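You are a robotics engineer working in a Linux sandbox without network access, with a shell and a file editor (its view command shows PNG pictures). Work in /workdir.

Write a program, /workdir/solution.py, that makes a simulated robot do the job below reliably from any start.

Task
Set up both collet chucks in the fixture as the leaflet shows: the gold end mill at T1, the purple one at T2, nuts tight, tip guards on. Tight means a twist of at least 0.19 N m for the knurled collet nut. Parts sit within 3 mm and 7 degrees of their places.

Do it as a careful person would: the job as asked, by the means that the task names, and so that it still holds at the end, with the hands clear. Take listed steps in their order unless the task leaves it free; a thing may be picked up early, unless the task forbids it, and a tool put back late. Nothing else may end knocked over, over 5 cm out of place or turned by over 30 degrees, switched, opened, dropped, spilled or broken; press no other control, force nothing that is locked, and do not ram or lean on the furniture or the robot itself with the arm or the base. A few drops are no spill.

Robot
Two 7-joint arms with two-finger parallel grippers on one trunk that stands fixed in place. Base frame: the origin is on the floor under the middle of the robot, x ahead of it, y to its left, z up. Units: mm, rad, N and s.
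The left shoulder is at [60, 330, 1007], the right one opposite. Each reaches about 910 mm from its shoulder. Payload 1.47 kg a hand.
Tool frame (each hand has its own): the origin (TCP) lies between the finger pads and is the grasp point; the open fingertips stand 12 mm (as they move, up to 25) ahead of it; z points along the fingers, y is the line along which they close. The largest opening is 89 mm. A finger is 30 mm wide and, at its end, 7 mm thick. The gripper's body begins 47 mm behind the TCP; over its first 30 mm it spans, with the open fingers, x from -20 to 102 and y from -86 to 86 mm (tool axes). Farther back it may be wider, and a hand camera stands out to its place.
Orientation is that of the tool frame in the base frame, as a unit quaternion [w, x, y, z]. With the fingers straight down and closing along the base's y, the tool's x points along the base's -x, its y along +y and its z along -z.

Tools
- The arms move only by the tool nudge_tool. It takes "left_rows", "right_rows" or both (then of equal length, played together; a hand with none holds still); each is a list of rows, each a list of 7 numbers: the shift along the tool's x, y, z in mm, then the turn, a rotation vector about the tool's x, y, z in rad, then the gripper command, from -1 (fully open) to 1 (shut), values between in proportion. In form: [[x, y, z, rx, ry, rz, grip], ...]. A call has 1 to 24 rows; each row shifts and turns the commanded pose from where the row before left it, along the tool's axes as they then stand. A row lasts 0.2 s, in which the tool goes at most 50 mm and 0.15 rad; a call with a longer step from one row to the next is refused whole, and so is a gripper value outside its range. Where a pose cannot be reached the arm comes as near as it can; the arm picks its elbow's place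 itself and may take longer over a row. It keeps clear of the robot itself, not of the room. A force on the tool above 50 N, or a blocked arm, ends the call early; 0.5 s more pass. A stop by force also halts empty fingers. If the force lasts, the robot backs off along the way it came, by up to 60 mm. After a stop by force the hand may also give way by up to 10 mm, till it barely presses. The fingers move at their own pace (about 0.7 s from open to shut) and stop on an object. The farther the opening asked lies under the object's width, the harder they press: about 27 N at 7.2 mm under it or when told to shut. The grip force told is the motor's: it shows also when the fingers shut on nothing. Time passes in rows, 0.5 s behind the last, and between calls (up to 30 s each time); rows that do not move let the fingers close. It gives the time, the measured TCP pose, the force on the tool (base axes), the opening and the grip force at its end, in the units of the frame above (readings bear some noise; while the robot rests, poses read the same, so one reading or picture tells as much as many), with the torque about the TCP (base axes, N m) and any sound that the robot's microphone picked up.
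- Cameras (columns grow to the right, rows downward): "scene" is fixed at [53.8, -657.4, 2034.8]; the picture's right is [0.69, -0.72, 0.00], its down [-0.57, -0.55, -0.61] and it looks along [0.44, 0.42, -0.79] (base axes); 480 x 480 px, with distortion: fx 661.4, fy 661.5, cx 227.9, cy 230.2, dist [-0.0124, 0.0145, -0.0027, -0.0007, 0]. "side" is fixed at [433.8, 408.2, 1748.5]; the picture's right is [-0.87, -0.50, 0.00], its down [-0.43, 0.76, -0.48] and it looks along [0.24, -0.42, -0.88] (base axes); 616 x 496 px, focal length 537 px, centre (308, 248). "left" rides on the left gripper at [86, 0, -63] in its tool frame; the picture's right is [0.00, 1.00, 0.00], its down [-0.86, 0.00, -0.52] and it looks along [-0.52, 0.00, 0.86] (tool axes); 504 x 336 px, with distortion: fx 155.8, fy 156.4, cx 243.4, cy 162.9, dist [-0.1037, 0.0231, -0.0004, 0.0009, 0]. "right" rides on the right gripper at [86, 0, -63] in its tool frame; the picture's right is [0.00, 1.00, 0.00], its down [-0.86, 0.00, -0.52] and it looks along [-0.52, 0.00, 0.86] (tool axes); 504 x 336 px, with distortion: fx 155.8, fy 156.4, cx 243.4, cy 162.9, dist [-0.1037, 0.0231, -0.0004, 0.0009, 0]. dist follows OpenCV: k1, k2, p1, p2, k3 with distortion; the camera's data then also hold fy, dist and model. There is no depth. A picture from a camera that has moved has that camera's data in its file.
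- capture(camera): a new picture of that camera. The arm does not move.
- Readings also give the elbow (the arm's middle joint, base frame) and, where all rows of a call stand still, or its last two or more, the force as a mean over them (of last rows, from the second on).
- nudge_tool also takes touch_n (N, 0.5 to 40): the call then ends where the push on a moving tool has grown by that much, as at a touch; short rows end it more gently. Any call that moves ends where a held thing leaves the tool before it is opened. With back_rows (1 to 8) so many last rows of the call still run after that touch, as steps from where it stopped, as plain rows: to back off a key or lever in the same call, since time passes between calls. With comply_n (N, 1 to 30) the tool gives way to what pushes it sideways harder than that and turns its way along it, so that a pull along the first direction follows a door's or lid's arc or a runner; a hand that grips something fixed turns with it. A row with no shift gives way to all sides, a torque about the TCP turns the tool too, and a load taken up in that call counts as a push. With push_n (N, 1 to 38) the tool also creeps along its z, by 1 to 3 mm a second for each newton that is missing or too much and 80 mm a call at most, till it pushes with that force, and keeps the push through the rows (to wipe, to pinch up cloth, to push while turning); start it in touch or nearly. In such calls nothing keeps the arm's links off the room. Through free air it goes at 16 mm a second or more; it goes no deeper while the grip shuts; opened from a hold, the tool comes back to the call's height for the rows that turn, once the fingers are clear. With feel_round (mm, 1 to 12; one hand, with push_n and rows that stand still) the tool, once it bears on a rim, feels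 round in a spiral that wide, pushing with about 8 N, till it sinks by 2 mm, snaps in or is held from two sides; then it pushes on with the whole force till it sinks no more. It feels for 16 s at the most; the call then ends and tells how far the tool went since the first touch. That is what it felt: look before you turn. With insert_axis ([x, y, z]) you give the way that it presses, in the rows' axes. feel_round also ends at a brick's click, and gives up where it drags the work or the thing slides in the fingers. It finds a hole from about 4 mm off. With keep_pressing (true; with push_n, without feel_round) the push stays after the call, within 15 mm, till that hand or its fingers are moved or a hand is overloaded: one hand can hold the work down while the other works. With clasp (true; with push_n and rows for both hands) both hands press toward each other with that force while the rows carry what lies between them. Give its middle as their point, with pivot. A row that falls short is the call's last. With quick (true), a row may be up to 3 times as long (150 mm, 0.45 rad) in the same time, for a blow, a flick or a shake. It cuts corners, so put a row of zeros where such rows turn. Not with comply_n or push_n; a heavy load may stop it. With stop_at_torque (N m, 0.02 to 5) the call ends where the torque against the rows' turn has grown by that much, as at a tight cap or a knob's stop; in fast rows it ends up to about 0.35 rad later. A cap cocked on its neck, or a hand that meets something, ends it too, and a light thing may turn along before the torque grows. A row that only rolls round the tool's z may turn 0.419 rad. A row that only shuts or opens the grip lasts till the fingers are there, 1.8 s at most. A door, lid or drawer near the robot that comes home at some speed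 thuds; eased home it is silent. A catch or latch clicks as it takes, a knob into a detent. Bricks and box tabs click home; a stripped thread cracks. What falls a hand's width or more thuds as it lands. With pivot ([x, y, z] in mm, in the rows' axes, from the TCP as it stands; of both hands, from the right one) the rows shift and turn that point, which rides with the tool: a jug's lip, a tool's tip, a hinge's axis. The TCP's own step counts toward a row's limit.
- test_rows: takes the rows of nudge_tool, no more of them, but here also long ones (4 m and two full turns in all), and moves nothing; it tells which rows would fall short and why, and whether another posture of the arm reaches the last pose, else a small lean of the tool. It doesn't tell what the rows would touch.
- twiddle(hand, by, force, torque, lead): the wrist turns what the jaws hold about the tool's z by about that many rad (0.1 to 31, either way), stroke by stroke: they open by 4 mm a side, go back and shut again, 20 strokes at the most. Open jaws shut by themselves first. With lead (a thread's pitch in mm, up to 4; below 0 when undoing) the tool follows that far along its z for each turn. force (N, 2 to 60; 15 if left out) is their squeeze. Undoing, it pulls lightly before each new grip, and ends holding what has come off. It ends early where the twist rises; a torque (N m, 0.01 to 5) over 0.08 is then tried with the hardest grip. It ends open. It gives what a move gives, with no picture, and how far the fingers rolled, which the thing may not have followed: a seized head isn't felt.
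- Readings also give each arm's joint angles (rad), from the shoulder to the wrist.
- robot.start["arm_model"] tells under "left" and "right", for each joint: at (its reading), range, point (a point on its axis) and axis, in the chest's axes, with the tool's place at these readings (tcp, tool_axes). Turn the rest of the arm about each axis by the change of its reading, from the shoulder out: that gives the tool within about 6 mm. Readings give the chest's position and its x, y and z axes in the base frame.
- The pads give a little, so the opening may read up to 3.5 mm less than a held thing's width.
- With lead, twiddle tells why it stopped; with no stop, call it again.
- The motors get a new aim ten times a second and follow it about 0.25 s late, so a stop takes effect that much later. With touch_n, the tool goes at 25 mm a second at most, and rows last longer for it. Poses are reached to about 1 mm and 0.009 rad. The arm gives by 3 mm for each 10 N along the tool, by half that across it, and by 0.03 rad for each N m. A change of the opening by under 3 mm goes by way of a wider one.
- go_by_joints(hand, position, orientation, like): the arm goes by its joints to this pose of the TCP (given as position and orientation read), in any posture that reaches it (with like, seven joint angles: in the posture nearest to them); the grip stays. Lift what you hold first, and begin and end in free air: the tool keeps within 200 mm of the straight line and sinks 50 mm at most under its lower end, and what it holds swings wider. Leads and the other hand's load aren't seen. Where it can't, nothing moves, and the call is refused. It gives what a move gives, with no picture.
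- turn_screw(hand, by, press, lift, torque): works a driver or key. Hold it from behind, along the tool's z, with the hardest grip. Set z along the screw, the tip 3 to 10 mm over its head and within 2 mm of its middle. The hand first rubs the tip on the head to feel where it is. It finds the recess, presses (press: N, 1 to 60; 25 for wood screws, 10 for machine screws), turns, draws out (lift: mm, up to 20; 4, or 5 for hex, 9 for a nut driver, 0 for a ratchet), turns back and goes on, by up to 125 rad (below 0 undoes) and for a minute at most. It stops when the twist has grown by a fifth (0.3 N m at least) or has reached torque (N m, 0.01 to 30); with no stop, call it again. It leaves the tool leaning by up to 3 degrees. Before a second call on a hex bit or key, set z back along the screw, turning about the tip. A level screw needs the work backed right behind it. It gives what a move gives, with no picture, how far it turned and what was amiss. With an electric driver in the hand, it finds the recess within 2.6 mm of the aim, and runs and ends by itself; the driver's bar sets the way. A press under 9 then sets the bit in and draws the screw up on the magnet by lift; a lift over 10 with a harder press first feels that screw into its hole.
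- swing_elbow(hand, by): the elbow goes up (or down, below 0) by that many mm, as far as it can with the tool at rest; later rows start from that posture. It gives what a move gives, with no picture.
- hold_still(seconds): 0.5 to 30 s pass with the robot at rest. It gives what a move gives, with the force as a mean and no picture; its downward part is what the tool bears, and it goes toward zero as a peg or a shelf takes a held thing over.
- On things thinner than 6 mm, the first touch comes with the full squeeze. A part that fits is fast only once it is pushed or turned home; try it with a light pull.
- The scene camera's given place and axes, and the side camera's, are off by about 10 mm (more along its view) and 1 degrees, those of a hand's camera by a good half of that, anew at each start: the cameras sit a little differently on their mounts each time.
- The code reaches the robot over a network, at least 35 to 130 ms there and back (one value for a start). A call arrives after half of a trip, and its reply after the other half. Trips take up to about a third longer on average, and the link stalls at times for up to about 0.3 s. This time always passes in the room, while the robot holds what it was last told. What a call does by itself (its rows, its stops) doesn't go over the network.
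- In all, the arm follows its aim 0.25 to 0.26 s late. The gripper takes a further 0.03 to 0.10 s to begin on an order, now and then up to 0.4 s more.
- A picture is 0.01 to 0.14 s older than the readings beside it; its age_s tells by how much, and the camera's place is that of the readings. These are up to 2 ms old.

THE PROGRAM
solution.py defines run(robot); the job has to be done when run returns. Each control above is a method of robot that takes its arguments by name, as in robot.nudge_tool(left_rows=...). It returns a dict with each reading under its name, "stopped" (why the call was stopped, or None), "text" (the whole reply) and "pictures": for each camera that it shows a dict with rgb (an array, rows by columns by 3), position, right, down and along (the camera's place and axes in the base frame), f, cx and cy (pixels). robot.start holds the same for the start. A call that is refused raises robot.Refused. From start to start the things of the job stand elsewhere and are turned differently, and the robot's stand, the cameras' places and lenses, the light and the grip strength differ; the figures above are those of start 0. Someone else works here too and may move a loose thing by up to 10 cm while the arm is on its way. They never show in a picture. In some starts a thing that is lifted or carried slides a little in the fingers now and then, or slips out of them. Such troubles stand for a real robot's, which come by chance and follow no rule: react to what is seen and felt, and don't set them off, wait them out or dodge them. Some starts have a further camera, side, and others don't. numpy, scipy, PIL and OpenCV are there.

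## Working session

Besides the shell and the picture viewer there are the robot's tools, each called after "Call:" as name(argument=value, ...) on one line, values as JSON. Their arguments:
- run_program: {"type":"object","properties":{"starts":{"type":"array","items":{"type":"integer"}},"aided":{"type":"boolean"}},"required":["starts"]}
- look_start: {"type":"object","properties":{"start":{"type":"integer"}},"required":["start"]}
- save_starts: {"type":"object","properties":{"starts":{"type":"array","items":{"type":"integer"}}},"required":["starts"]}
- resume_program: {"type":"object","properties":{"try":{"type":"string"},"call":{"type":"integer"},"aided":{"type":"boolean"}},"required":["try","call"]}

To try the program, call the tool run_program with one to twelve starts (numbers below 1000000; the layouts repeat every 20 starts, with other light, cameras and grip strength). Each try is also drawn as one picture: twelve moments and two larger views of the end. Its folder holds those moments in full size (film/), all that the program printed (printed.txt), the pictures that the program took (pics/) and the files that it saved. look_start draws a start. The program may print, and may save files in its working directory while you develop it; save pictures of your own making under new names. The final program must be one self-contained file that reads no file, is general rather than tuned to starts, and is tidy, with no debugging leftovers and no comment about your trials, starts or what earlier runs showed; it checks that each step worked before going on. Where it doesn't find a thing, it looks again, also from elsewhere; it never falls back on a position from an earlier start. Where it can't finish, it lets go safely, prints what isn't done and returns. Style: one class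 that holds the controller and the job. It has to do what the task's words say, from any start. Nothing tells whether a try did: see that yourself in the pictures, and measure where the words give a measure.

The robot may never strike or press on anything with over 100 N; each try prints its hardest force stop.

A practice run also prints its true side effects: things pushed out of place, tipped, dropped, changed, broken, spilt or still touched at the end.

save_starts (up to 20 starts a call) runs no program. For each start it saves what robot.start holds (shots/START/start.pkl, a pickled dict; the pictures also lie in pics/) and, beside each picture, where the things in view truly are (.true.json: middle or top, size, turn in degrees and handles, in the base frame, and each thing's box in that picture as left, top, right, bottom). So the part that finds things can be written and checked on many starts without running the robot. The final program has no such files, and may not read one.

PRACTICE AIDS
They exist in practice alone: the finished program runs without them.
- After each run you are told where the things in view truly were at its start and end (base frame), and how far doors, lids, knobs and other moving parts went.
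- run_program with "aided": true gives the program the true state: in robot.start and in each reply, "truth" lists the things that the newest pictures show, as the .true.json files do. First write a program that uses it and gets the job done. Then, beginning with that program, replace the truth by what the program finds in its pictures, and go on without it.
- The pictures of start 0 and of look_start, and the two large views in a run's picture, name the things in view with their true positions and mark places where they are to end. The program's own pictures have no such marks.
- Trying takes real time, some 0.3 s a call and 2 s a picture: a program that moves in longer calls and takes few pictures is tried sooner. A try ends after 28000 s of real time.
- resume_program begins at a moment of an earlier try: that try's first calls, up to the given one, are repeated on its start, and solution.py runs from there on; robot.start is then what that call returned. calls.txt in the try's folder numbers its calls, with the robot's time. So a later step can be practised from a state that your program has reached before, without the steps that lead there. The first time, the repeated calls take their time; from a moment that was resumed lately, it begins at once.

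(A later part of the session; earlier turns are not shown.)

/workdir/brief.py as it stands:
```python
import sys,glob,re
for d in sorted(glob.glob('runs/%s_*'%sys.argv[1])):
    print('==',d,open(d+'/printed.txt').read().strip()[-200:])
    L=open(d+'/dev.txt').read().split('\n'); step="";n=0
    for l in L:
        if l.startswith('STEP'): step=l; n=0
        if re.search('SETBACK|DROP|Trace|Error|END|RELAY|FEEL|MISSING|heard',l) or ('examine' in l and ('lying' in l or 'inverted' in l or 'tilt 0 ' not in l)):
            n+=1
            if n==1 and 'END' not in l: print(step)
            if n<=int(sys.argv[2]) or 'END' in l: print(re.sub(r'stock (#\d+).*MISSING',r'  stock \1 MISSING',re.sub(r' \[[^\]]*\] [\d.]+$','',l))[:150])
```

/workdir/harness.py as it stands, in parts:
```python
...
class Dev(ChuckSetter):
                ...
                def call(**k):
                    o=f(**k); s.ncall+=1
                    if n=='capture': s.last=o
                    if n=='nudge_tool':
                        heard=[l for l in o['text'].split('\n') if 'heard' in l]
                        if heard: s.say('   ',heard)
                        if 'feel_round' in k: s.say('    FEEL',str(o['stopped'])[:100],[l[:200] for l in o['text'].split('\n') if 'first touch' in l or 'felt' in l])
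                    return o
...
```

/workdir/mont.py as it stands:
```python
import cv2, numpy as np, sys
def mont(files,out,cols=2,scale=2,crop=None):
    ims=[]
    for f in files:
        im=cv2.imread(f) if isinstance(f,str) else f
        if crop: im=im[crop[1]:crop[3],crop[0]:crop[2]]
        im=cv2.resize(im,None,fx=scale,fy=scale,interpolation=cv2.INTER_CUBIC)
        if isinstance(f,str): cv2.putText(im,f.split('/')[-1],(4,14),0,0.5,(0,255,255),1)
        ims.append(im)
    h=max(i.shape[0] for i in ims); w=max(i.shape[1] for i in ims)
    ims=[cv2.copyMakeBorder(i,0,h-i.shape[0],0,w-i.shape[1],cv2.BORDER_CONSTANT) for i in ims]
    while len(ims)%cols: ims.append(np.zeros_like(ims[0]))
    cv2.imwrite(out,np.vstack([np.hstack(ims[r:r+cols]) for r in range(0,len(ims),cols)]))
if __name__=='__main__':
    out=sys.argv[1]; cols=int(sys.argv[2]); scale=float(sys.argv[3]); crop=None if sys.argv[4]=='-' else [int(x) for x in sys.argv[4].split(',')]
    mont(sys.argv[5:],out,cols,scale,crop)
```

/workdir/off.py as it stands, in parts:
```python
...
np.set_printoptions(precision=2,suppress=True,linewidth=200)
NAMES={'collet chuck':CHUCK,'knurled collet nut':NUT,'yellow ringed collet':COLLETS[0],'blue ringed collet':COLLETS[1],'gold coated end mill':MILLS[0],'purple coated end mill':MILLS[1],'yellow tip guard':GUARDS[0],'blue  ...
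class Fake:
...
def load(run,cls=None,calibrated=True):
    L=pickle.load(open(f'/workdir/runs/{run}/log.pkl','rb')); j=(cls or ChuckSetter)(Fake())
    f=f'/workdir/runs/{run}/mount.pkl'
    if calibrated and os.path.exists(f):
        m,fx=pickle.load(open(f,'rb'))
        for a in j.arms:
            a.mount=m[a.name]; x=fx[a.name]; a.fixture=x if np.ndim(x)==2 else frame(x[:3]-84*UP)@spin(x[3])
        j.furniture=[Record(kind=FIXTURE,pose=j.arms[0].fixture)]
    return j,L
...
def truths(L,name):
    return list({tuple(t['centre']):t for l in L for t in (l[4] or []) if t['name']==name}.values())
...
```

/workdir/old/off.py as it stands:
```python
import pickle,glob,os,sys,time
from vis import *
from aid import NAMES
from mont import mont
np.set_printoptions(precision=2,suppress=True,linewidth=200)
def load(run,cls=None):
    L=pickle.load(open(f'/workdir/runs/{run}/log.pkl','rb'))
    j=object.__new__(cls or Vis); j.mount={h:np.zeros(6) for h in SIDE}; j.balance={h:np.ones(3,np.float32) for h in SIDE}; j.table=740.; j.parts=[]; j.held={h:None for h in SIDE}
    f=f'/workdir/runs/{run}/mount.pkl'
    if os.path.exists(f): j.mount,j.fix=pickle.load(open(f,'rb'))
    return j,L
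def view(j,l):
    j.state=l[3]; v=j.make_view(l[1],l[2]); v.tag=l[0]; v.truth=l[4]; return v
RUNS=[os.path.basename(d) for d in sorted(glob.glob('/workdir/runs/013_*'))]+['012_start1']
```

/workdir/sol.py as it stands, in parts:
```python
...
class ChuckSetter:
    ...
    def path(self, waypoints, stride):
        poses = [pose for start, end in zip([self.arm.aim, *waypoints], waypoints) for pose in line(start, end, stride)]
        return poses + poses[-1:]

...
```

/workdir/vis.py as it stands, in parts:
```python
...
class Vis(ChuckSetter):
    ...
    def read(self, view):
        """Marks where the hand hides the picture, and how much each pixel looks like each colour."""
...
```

```bash
cd /workdir && python brief.py 029 14
```

```text
== runs/029_start1 Not done: T1 chuck, T1 chuck keyed

  stock #16 MISSING ['purple end mill']
STEP fit c 1 t 79.9 call 53
  DROP chuck foot [713.   23.3 852.9] call 65
  SETBACK practice drop t 102.6 call 66
  SETBACK the chuck is not on its station t 109.7 call 73
  stock #25 MISSING ['purple end mill']
STEP fit c 0 t 190.6 call 124
  examine #35 lying q0.40 err [-0.3  3.3 -2.4] tilt 90 yaw -47 hd 143
  SETBACK the chuck is no longer where it was t 212.8 call 140
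  examine #45 lying q0.39 err [-0.6  3.9 -2.4] tilt 90 yaw -47 hd 140
  SETBACK the chuck is no longer where it was t 258.9 call 169
  stock #52 MISSING ['purple end mill']
  examine #55 lying q0.39 err [-1.2  4.3 -2.4] tilt 90 yaw -47 hd 143
  SETBACK the chuck is no longer where it was t 303.8 call 197
  SETBACK the arm fell short t 310.6 call 201
END t 310.6 calls 201 pics 58 cpu 33
== runs/029_start14 Not done: T1 chuck, T1 chuck keyed
STEP fit c 1 t 77.7 call 53
  DROP chuck foot [730.5 -28.9 855.8] call 65
  SETBACK practice drop t 98.8 call 66
  SETBACK the chuck is not on its station t 105.9 call 73
STEP fit c 0 t 195.1 call 125
  examine #34 lying q0.56 err [ 0.7 -0.7 -0.7] tilt 73 yaw 47 hd 119
  SETBACK there is no way to grasp the chuck t 199.7 call 129
  examine #40 lying q0.54 err [ 1.1 -1.2 -0.7] tilt 73 yaw 47 hd 118
  SETBACK there is no way to grasp the chuck t 227.8 call 147
  examine #46 lying q0.56 err [ 0.9 -1.2 -0.7] tilt 73 yaw 47 hd 119
  SETBACK there is no way to grasp the chuck t 256.0 call 165
  examine #52 lying q0.56 err [ 0.6 -0.8 -0.7] tilt 73 yaw 47 hd 119
  SETBACK there is no way to grasp the chuck t 284.9 call 183
  examine #58 lying q0.55 err [ 0.3 -1.1 -0.7] tilt 73 yaw 47 hd 119
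  SETBACK there is no way to grasp the chuck t 312.3 call 201
  examine #64 lying q0.55 err [ 0.4 -0.3 -0.7] tilt 73 yaw 47 hd 119
  SETBACK there is no way to grasp the chuck t 341.9 call 219
  examine #70 lying q0.56 err [ 1.1 -0.7 -0.7] tilt 73 yaw 47 hd 119
  SETBACK there is no way to grasp the chuck t 371.9 call 237
END t 479.7 calls 305 pics 92 cpu 78
== runs/029_start18 Not done: T1 chuck, T1 chuck keyed
STEP fit c 1 t 78.3 call 54
  DROP chuck foot [722.5 -84.7 855.8] call 66
  SETBACK practice drop t 99.9 call 67
  SETBACK the chuck is not on its station t 107.5 call 74
STEP fit c 0 t 219.3 call 137
  examine #35 lying q0.50 err [ 6.6 -2.  -2.4] tilt 90 yaw 167 hd -10
  plan [836.6 -95.  761.6] right cost 30.3 az -2->-2 tilt 27->27 roll -24 RELAY call 144
  examine #40 lying q0.41 err [-0.5 -1.5 -3.4] tilt 90 yaw 45 hd -46
    ['heard: thud']
  DROP chuck foot [510.4 -10.1 912.4] call 174
    ['heard: thud']
  SETBACK practice drop t 271.9 call 175
  SETBACK the chuck is not on its station t 280.6 call 182
  stock #49 MISSING ['chuck']
  SETBACK no chuck was found t 293.9 call 194
  stock #53 MISSING ['chuck']
  SETBACK no chuck was found t 311.9 call 206
  stock #57 MISSING ['chuck']
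  SETBACK no chuck was found t 330.6 call 218
END t 470.1 calls 304 pics 85 cpu 71
== runs/029_start3 Not done: T1 chuck, T1 chuck keyed
STEP fit c 1 t 79.5 call 54
    ['heard: thud']
  DROP chuck foot [720.9 -86.6 854.5] call 66
  SETBACK practice drop t 99.8 call 67
  SETBACK the chuck is not on its station t 107.2 call 74
STEP fit c 0 t 217.0 call 137
  examine #35 lying q0.56 err [26.  -6.9 -4.4] tilt 93 yaw -107 hd 165
  SETBACK there is no way to grasp the chuck t 223.2 call 143
  examine #42 lying q0.55 err [26.2 -6.7 -4.4] tilt 93 yaw -107 hd 167
  SETBACK there is no way to grasp the chuck t 252.1 call 163
  examine #49 lying q0.56 err [26.3 -7.5 -4.4] tilt 93 yaw -107 hd 166
  SETBACK there is no way to grasp the chuck t 281.9 call 183
  examine #56 lying q0.55 err [27.  -6.8 -4.4] tilt 93 yaw -107 hd 166
  SETBACK there is no way to grasp the chuck t 310.9 call 203
  examine #63 lying q0.56 err [26.2 -7.  -4.4] tilt 93 yaw -107 hd 166
  SETBACK there is no way to grasp the chuck t 340.9 call 223
  examine #70 lying q0.55 err [26.5 -6.9 -4.4] tilt 93 yaw -107 hd 168
  SETBACK there is no way to grasp the chuck t 371.0 call 243
  examine #77 lying q0.55 err [26.5 -6.9 -4.4] tilt 93 yaw -107 hd 168
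  SETBACK there is no way to grasp the chuck t 402.3 call 263
END t 513.7 calls 337 pics 102 cpu 77
== runs/029_start5 
STEP fit c 1 t 77.5 call 53
  DROP chuck foot [721.1 -58.4 854.6] call 65
  SETBACK practice drop t 99.0 call 66
  SETBACK the chuck is not on its station t 106.3 call 73
STEP fit c 0 t 192.7 call 125
  examine #35 lying q0.42 err [-0.7  0.5 -2.5] tilt 90 yaw -50 hd 136
    ['heard: thud']
  DROP chuck foot [ 572.3 -293.2  933.9] call 141
  SETBACK practice drop t 218.3 call 142
  SETBACK the chuck is not on its station t 227.7 call 149
  examine #46 lying q0.49 err [-0.9  0.5 -0.5] tilt 73 yaw -146 hd 112
END t 333.4 calls 211 pics 53 cpu 23
== runs/029_start7 Not done: T2 chuck, T2 chuck keyed, T1 chuck, T1 chuck keyed
STEP fit c 1 t 75.5 call 52
  DROP chuck foot [723.5  -4.7 853.7] call 64
  SETBACK practice drop t 97.2 call 65
  SETBACK the chuck is not on its station t 104.4 call 72
  stock #25 MISSING ['chuck']
    FEEL None ['the left tool went since the first touch: [2.7, 1.8, -0.4]']
  SETBACK the chuck did not go in t 162.4 call 99
  SETBACK the chuck is not on its station t 177.7 call 108
  stock #34 MISSING ['chuck']
  examine #34 lying q0.00 err [ 1.1 -2.2  0.5] tilt 74 yaw -131 hd -130
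  SETBACK the arm fell short t 203.7 call 123
  SETBACK the arm fell short t 205.3 call 125
END t 205.3 calls 125 pics 34 cpu 21
```

```bash
cd /workdir; ls runs | tr '\n' ' '; ls runs/027_start16; head -30 runs/027_start16/calls.txt
```

```text
002_start2 003_start0 004_start0 005_start0 006_start0 007_start1 007_start3 008_start3 009_start3 010_start3 011_start0 012_start1 013_start0 013_start10 013_start11 013_start12 013_start13 013_start2 013_start4 013_start5 013_start6 013_start7 013_start8 013_start9 014_start7 015_start10 016_start10 017_start10 017_start7 018_start7 019_start7 020_start7 021_start10 021_start7 021_start9 022_start21 023_start9 024_start9 025_start3 025_start5 025_start6 025_start8 026_start3 026_start5 026_start6 026_start7 027_start14 027_start15 027_start16 027_start17 027_start18 027_start19 027_start20 027_start22 027_start23 027_start24 027_start25 027_start26 028_start1 028_start18 028_start5 028_start7 029_start1 029_start14 029_start18 029_start3 029_start5 029_start7 calls.txt
dev.txt
film
film.png
log.pkl
mount.pkl
pics
printed.txt
solution.py
1 3.4 s go_by_joints
2 6.8 s go_by_joints
3 7.8 s nudge_tool
4 7.9 s capture
5 8.7 s go_by_joints
6 9.7 s nudge_tool
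7 9.8 s capture
8 10.6 s go_by_joints
9 14.6 s nudge_tool
10 14.7 s capture
11 16.7 s nudge_tool
12 16.8 s capture
13 18.1 s nudge_tool
14 18.2 s capture
15 19.6 s nudge_tool
16 19.7 s capture
17 21.6 s nudge_tool
18 21.7 s capture
19 23.6 s nudge_tool
20 25.6 s nudge_tool
21 26.9 s nudge_tool
22 32.3 s nudge_tool
23 33.5 s nudge_tool
24 34.7 s nudge_tool
25 36.0 s nudge_tool
26 39.4 s nudge_tool
27 41.0 s go_by_joints
28 44.5 s nudge_tool
29 44.6 s capture
30 46.7 s nudge_tool
```

```bash
cd /workdir && cat > t20.py <<'EOF'
from off import *
import re
# where fallen parts came to rest (practice drops and slips), from the truth
for d in sorted(glob.glob('runs/0[12][0-9]_*')):
    if not os.path.exists(d+'/dev.txt') or not os.path.exists(d+'/log.pkl'): continue
    T=open(d+'/dev.txt').read().split('\n')
    ev=[]; step=''
    for n,l in enumerate(T):
        if l.startswith('STEP'): step=l
        m=re.search(r'SETBACK (.*(?:left the tool|slipped|practice drop).*?) t ([\d.]+)',l)
        if m: ev.append((step.split(' t ')[0],m.group(1)[:22],float(m.group(2)),next((x for x in T[max(n-3,0):n] if 'DROP' in x),'')))
    if not ev: continue
    L=pickle.load(open(d+'/log.pkl','rb'))
    for step,why,t,drop in ev:
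        k=step.split()[2] if len(step.split())>2 else ''
        name={'c':'collet chuck','n':'knurled collet nut','yc':'yellow ringed collet','bc':'blue ringed collet','gem':'gold coated end mill','pem':'purple coated end mill','ytg':'yellow tip guard','btg':'blue tip guard'}.get(k)
        before=[l for l in L if l[3]['t']<t][-3:]; after=[l for l in L if l[3]['t']>t][:6]
        b=[np.array(x['centre']) for x in truths([l for l in L if l[3]['t']<t][-8:],name)]
        a={tuple(np.round(x['centre'],-1)):x for x in truths(after,name)}
        print(d[5:],k,why,re.sub(r'.*foot|call.*','',drop),'->',[(np.round(x['centre']).astype(int).tolist(),x['tilt']) for x in a.values() if not any(np.linalg.norm(x['centre']-y)<3 for y in b)])
EOF
OMP_NUM_THREADS=1 python t20.py
```

```text
021_start9 gem stopped in row 15 (rig  -> [([743, -206, 745], 90)]
021_start9 n stopped in row 7 (left  -> [([571, 180, 751], 0)]
025_start8 c practice drop  [698.2  98.7 843. ]  -> [([540, 244, 762], 73)]
025_start8 c stopped in row 8 (left  -> []
025_start8 c practice drop  [571.5  80.1 841.9]  -> [([609, 137, 761], 74)]
025_start8 pem practice drop  [ 621.1 -174.9  793.3]  -> [([595, -201, 746], 90)]
025_start8 n practice drop  [574.8 119.2 807.6]  -> [([568, 140, 751], 0)]
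026_start3 bc practice drop  [ 628.1 -146.   897.5]  -> [([615, -156, 758], 0)]
026_start3 n practice drop  [ 602.2 -125.9  758.8]  -> [([608, -91, 751], 0)]
026_start3 n practice drop  [583.6 144.5 757.6]  -> [([579, 162, 751], 0)]
026_start3 ytg practice drop  [604.2 -77.7 757. ]  -> [([596, -96, 752], 0)]
026_start3 btg practice drop  [ 603.6 -152.9  945.3]  -> [([666, -337, 752], 180)]
026_start5 yc practice drop  [ 620.2 -101.4  757.6]  -> [([617, -100, 753], 90)]
026_start5 bc practice drop  [ 605.1 -151.8  784.3]  -> [([617, -167, 753], 90)]
026_start5 gem practice drop  [ 690.2 -174.2  837.1]  -> [([644, -154, 745], 90)]
026_start5 n practice drop  [ 606.5 -152.5  838.4]  -> [([604, -209, 751], 180)]
026_start5 n practice drop  [590.8 -34.  851.4]  -> [([586, -39, 751], 180)]
026_start5 ytg practice drop  [ 593.9 -190.1  757.2]  -> [([594, -204, 748], 90)]
026_start5 btg practice drop  [ 650.2 -138.6  943.9]  -> [([686, 84, 752], 180)]
026_start6 bc practice drop  [ 673.  -333.   757.4]  -> [([683, -358, 758], 0)]
026_start6 gem practice drop  [622.6 -76.1 787.2]  -> [([637, -135, 745], 90)]
026_start6 pem practice drop  [ 605.  -152.5  773. ]  -> [([602, -147, 776], 0)]
026_start6 n practice drop  [612.   58.9 835.5]  -> [([609, 36, 751], 0)]
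026_start6 ytg practice drop  [610.3 -51.6 757.2]  -> [([609, -52, 752], 0)]
026_start7 yc practice drop  [612.3 -50.  756.9]  -> [([616, -55, 753], 90)]
026_start7 bc practice drop  [ 604.4 -153.7  867.9]  -> [([630, -178, 753], 90)]
026_start7 n practice drop  [ 603.5 -152.9  919. ]  -> [([584, -140, 751], 180)]
026_start7 ytg practice drop  [ 606.7 -225.5  757.7]  -> [([607, -243, 752], 0)]
027_start15 n stopped in row 11 (rig  -> [([578, -167, 751], 180)]
027_start16 pem stopped in row 8 (righ  -> []
027_start16 btg stopped in row 13 (rig  -> [([604, -173, 749], 90)]
027_start16 btg the blue tip guard sli  -> [([-151, -1252, 9], 90)]
027_start22 bc the blue collet slippe  -> [([602, -155, 758], 0)]
027_start23 n stopped in row 14 (rig  -> [([331, 105, 11], 180)]
027_start24 bc stopped in row 7 (righ  -> [([579, -146, 753], 90)]
027_start24 gem stopped in row 8 (righ  -> [([717, -282, 745], 90)]
027_start26 c the chuck slipped out   -> [([724, 5, 817], 0)]
027_start26 yc stopped in row 3 (righ  -> [([614, -50, 758], 0)]
027_start26 bc stopped in row 9 (righ  -> [([613, -144, 758], 0)]
028_start5 1 stopped in row 6 (righ  -> []
029_start1 c practice drop  [713.   23.3 852.9]  -> [([606, 202, 764], 90)]
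029_start14 c practice drop  [730.5 -28.9 855.8]  -> [([833, -44, 762], 73)]
029_start18 c practice drop  [722.5 -84.7 855.8]  -> [([830, -93, 764], 90)]
029_start18 c practice drop  [510.4 -10.1 912.4]  -> [([-71, 366, 25], 90)]
029_start3 c practice drop  [720.9 -86.6 854.5]  -> [([782, -43, 766], 93)]
029_start5 c practice drop  [721.1 -58.4 854.6]  -> [([557, -330, 764], 90)]
029_start5 c practice drop  [ 572.3 -293.2  933.9]  -> [([593, -289, 762], 73)]
029_start7 c practice drop  [723.5  -4.7 853.7]  -> [([722, 4, 824], 0)]
```

```bash
cd /workdir && grep -n -B8 -A8 "SETBACK \(stopped\|the .* slip\)" runs/027_start16/dev.txt | cut -c1-230 | tail -60; echo; grep -n -B6 -A4 "SETBACK \(stopped\|the .* slip\)" runs/027_start23/dev.txt | cut -c1-230
```

```text
59-  touch over end [0.6 0.1 7.9] None F [-2.5 -1.1  8.4] gap 10.1 call 213
60-  release foot [723.9   5.  849.2] gap 10.1
61-  inspect #49 gem q 0.88 0.88 0.85 0.83 off [ 0.5 -1.  -1.8] seat err [ 0.1 -0.1 -0.7] tilt 0 yaw 118
62-STEP fit pem 1 t 355.3 call 221
63-  plan [ 779.3 -358.5  781.8] right cost 0.0 az -2->18 tilt 24->24 roll 0  call 222
64-  refine #49 q0.65 a164 err [ 0.8 -0.5 -0.2] tilt 0 yaw 144
65-  refine #50 q0.59 a212 err [ 1.  -0.2 -0.2] tilt 0 yaw 144
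66-  refine #51 q0.66 a438 err [ 1.3 -0.7 -0.2] tilt 0 yaw 144
67:  SETBACK stopped in row 8 (right hand): the held thing left the tool; the commanded pose is now the measured one t 366.9 call 231 [ 0.2  0.5 -0.1  1.9  0.1  0.4 -0.1] 0.0
68-  release foot [ 708.3 -267.2  788.9] gap 0.0
69-  inspect #54 pem q 0.00 0.00 0.00 0.00 off None seat err [-56.5 243.9 103.8] tilt 0 yaw 146
70-  SETBACK the purple end mill is not on its station t 374.0 call 238 [ 0.4  0.3  0.   1.9 -0.   0.5  0.1] 88.7
71-stock #58 leafl 2/0 chuck 3/-1 end m 4/1 pem 1.3 q0.43 n 2.9 q0.65 n 2.5 q0.68 btg 0.3 q0.72 ytg 0.3 q0.72
72-  plan [ 779.3 -357.9  782. ] right cost 0.0 az -2->18 tilt 24->24 roll 0  call 253
73-  refine #58 q0.59 a164 err [ 0.8 -0.4  0. ] tilt 0 yaw 146
74-  refine #59 q0.58 a210 err [ 1.  -0.4  0. ] tilt 0 yaw 146
75-  refine #60 q0.64 a442 err [ 1.  -0.4  0. ] tilt 0 yaw 146
--
116-  inspect #88 ytg q 0.97 0.96 0.96 0.96 off [ 0.8  1.  -2. ] seat err [-0.9 -2.1 -0.2] tilt 0 yaw 101
117-STEP fit btg 1 t 844.0 call 481
118-  examine #90 up q0.72  err [-0.2 -0.7 -0.2] tilt 0 yaw 53
119-  plan [ 657.8 -231.7  751.8] right cost 0.0 az 9->18 tilt 24->24 roll -0  call 486
120-  refine #90 q0.78 a350 err [-0.4 -0.2 -0.2] tilt 0 yaw 53
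121-  refine #91 q0.78 a491 err [-0.2 -0.7 -0.2] tilt 0 yaw 53
122-  refine #92 q0.70 a860 err [ 0.8 -0.7 -0.2] tilt 0 yaw 53
123-    ['heard: thud']
124:  SETBACK stopped in row 13 (right hand): the held thing left the tool; the commanded pose is now the measured one t 862.2 call 496 [ 0.3  0.4 -0.   1.6  0.   0.7 -0. ] 0.0
125-  release foot [ 711.9 -119.6  944.2] gap 0.0
126-  inspect #95 btg q 0.24 0.14 0.00 0.01 off None seat err [119.5  57.9 163.8] tilt 90 yaw -11
127-  SETBACK the blue tip guard is not on its station t 870.0 call 503 [ 0.4  0.3  0.   1.9 -0.   0.5  0.1] 88.9
128-stock #99 leafl 2/0 chuck 1/-1 end m 1/-1 btg!lying 1.1 q0.80
129-  examine #101 lying q0.76  err [ 0.2  0.  -0.2] tilt 90 yaw -11 hd -100
130-  plan [ 604.2 -173.   748.8] right cost 6.9 az 260->18 tilt -15->75 roll 0  call 522
131-  refine #101 q0.84 a576 err [ 0.5  1.5 -0.2] tilt 90 yaw -11 hd -100
132-  refine #102 q0.79 a685 err [ 0.5  2.3 -0.2] tilt 90 yaw -11 hd -100
133-  refine #103 q0.72 a859 err [ 0.3  2.1 -0.2] tilt 90 yaw -11 hd -100
134-  touch over end [0.1 0.3 6.4] stopped in row 10 (right hand) F [-0.7 -0.1 -0.1] gap 32.1 call 530
135-    ['heard: thud']
136-  bend [ -1.   5.  19. 119.  -3.  33.   2.] gap 0.1 t 912.6
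137:  SETBACK the blue tip guard slipped out of the fingers t 915.0 call 536 [ 0.7  0.6 -0.4  2.1 -0.1 -0.8  0.3] 0.1
138-  release foot [ 724.3 -114.8  945.3] gap 0.1
139-  bend [ 24.   5.  -6. 118.   1.  35.  -1.] gap 88.7 t 922.8
140-  inspect #106 btg q 0.32 0.33 0.00 0.00 off None seat err [ 874.5 1136.9  903.8] tilt 90 yaw -157
141-  SETBACK the blue tip guard is not on its station t 926.1 call 545 [ 0.4  0.3  0.1  1.9 -0.1  0.5  0.1] 88.7
142-stock #110 leafl 3/0 chuck 6/1 end m 0/-0 MISSING ['blue tip guard']
143-  SETBACK no blue tip guard was found t 939.1 call 557 [ 0.  -0.1  0.3  2.3 -0.4  0.6  0.8] 88.8
144-stock #114 leafl 3/0 chuck 3/-2 end m 1/-1 MISSING ['blue tip guard']
145-  SETBACK no blue tip guard was found t 956.0 call 569 [-0.1 -0.1  0.2  2.3 -0.4  0.6  0.8] 88.7

71-  examine #56 up q0.76 [0.85, 0.34] err [-0.2  0.7 -0.4] tilt 0 yaw 118
72-  plan [582.8 134.7 750.6] right cost 3.3 az 42->18 tilt 24->24 roll 0  call 232
73-  refine #56 q0.78 a1574 err [ 0.6  0.2 -0.4] tilt 0 yaw 118
74-  refine #57 q0.77 a2201 err [-0.2 -0.3 -0.4] tilt 0 yaw 118
75-  refine #58 q0.81 a3644 err [-0.2 -0.3 -0.4] tilt 0 yaw 118
76-    ['heard: thud, thud, thud']
77:  SETBACK stopped in row 14 (right hand): the held thing left the tool; the commanded pose is now the measured one t 352.5 call 242 [ 0.1  0.5  0.3  1.5 -0.2  0.7  0.1] 0.0
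78-  release foot [ 722.9 -115.4  939. ] gap 0.0
79-  inspect #61 n q 0.23 0.18 0.09 0.06 off None seat err [ 204.3 -337.9  129.5] tilt 0 yaw 73
80-  SETBACK the nut is not on its station t 359.6 call 249 [ 0.2  0.3  0.3  1.9 -0.2  0.5  0.2] 88.9
81-stock #65 leafl 3/-1 chuck 3/-0 end m 1/-1 n 0.8 q0.69 btg 0.5 q0.75 ytg 1.1 q0.74 MISSING ['nut']
```

```bash
cd /workdir && tail -22 runs/029_start1/dev.txt | cut -c1-260; echo; tail -22 runs/029_start7/dev.txt | cut -c1-260; sed -n 195,202p runs/029_start1/calls.txt;  sed -n 118,126p runs/029_start7/calls.txt
```

```text
  plan [605.7 205.3 761.6] left cost 10.6 az 143->-26 tilt -15->58 roll -0  call 133
  refine #35 q0.41 a2894 err [-4.2  6.9 -2.4] tilt 90 yaw -47 hd 140
  refine #36 q0.44 a2661 err [-3.   5.  -2.4] tilt 90 yaw -47 hd 136
  refine #37 q0.36 a4449 err [-11.2  17.7  -2.4] tilt 90 yaw -47 hd 132
  SETBACK the chuck is no longer where it was t 212.8 call 140 [ 0.3  0.4 -0.2  2.2  0.6  0.4  2.1] 62.0
stock #42 leafl 1/-0 chuck 2/0 end m 3/-1 gem 0.9 q0.84 pem 2.2 q0.47 c!lying 27.5 q0.48 n 1.2 q0.58 btg 1.4 q0.59 yc 1.1 q0.37 ytg 1.0 q0.77 bc!lying 6.9 q0.30 n 0.9 q0.75
  examine #45 lying q0.39 err [-0.6  3.9 -2.4] tilt 90 yaw -47 hd 140
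  plan [605.4 205.9 761.6] left cost 10.1 az 140->-26 tilt -15->58 roll 0  call 162
  refine #45 q0.43 a2846 err [-4.7  5.3 -2.4] tilt 90 yaw -47 hd 136
  refine #46 q0.43 a2587 err [-3.1  4.9 -2.4] tilt 90 yaw -47 hd 136
  refine #47 q0.38 a4789 err [-12.4  17.9  -2.4] tilt 90 yaw -47 hd 131
  SETBACK the chuck is no longer where it was t 258.9 call 169 [ 0.4  0.4 -0.2  2.2  0.5  0.4  2.1] 62.1
stock #52 leafl 1/-0 chuck 2/1 end m 2/-1 gem 0.9 q0.86 c!lying 27.5 q0.43 n 0.8 q0.62 bc!lying 6.7 q0.32 yc 1.1 q0.37 btg 0.9 q0.70 ytg 0.7 q0.76 n 1.8 q0.66 MISSING ['purple end mill']
  examine #55 lying q0.39 err [-1.2  4.3 -2.4] tilt 90 yaw -47 hd 143
  plan [604.8 206.3 761.6] left cost 10.5 az 143->-26 tilt -15->58 roll -0  call 190
  refine #55 q0.44 a2816 err [-3.7  5.7 -2.4] tilt 90 yaw -47 hd 139
  refine #56 q0.45 a2596 err [-3.7  4.  -2.4] tilt 90 yaw -47 hd 135
  refine #57 q0.39 a4461 err [-11.2  20.5  -2.4] tilt 90 yaw -47 hd 133
  SETBACK the chuck is no longer where it was t 303.8 call 197 [ 0.3  0.4 -0.1  2.2  0.5  0.4  2.1] 62.0
    miss [-85.1 -26.2 -43.1 -17.7  -3.3 182.6] rows 27 call 201 [  73.   71. -104.  101.   87.  101.  176.] ['left hand out of reach, approached as far as the arm can: row 1 (row 1: joint 7 at its end (1 is at the shoulder); short by 7.0 mm and 0.14 rad)']
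  SETBACK the arm fell short t 310.6 call 201 [ 1.3  1.2 -1.8  1.8  1.5  1.8  3.1] 88.7
END t 310.6 calls 201 pics 58 cpu 33

  inspect #21 c q 0.26 off None seat err [   1.3 -119.1   -7.7] tilt 0 yaw -13
  SETBACK the chuck is not on its station t 104.4 call 72 [ 0.5  0.6  0.3  1.6 -0.4  0.4  0.3] 88.7
stock #25 leafl 2/-0 chuck 3/-1 end m 2/-1 c 1.2 q0.65 gem 1.5 q0.92 pem 2.2 q0.55 n 0.6 q0.62 n 1.2 q0.60 btg 0.8 q0.68 ytg 0.5 q0.74 bc 1.2 q0.38 yc 0.9 q0.38 MISSING ['chuck']
  plan [687.4 273.  806.5] left cost 4.3 az -5->-34 tilt 32->32 roll 0  call 87
  refine #25 q0.54 a957 err [ 0.6 -0.3 -0.5] tilt 0 yaw -10
  refine #26 q0.50 a1054 err [ 0.6 -0.  -0.5] tilt 0 yaw -10
  refine #27 q0.51 a2420 err [ 0.4 -0.  -0.5] tilt 0 yaw -10
  touch over end [ 1.  -0.5 72.8] stopped in row 17 (left hand): F [ 2.5 -1.6 -2.9] gap 34.4 call 98
    FEEL None ['the left tool went since the first touch: [2.7, 1.8, -0.4]']
  SETBACK the chuck did not go in t 162.4 call 99 [ 0.5  0.8  0.2  1.1 -0.2  0.6  0.1] 34.4
  touch over end [-2.8  0.  68.8] stopped in row 15 (left hand): F [ 1.5  0.7 -3.2] gap 34.4 call 101
  release foot [685.  276.4 812.3] gap 34.4
  inspect #30 c q 0.27 off None seat err [  -1.7 -121.1   -7.7] tilt 5 yaw -19
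  SETBACK the chuck is not on its station t 177.7 call 108 [ 0.6  0.6  0.2  1.6 -0.2  0.4  0.2] 88.9
stock #34 leafl 2/0 chuck 3/-1 end m 2/-1 gem 1.7 q0.91 pem 2.9 q0.52 c!lying 2.5 q0.56 n 1.1 q0.65 n 0.6 q0.57 btg 1.7 q0.71 yc 0.9 q0.36 ytg 1.6 q0.78 bc 0.8 q0.27 MISSING ['chuck']
    miss [  97.2    3.3 -205.9   -0.4   -0.7    0.3] rows 17 call 123 [-4. 63. -2. 25.  2. 62. -1.] ['left hand out of reach, approached as far as the arm can: row 10 (row 10: the arm is stretched; short by 18.0 mm and 0.0 rad)']
  examine #34 lying q0.00 err [ 1.1 -2.2  0.5] tilt 74 yaw -131 hd -130
  SETBACK the arm fell short t 203.7 call 123 [-0.1  1.1 -0.   0.4  0.   1.1 -0. ] 88.9
    miss [-8.6 -1.  14.  -0.   0.2 -0. ] rows 3 call 124 [-4. 63. -2. 25.  2. 63. -1.] ['left hand out of reach, approached as far as the arm can: row 1 (row 1: the arm is stretched; short by 7.0 mm and 0.0 rad)']
    miss [-8.5 -0.3 10.5  0.  -0.  -0. ] rows 3 call 125 [-4. 62. -2. 26.  2. 63. -1.] ['left hand out of reach, approached as far as the arm can: row 1 (row 1: the arm is stretched; short by 6.0 mm and 0.0 rad)']
  SETBACK the arm fell short t 205.3 call 125 [-0.1  1.1 -0.   0.5  0.   1.1 -0. ] 88.9
END t 205.3 calls 125 pics 34 cpu 21
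195 300.1 s capture
196 303.8 s nudge_tool
197 303.9 s capture
198 305.1 s nudge_tool
199 306.1 s nudge_tool
200 309.7 s nudge_tool
201 310.6 s nudge_tool
118 189.3 s capture
119 191.3 s nudge_tool
120 191.4 s capture
121 199.9 s nudge_tool
122 200.8 s go_by_joints
123 203.7 s nudge_tool
124 204.5 s nudge_tool
125 205.3 s nudge_tool
```

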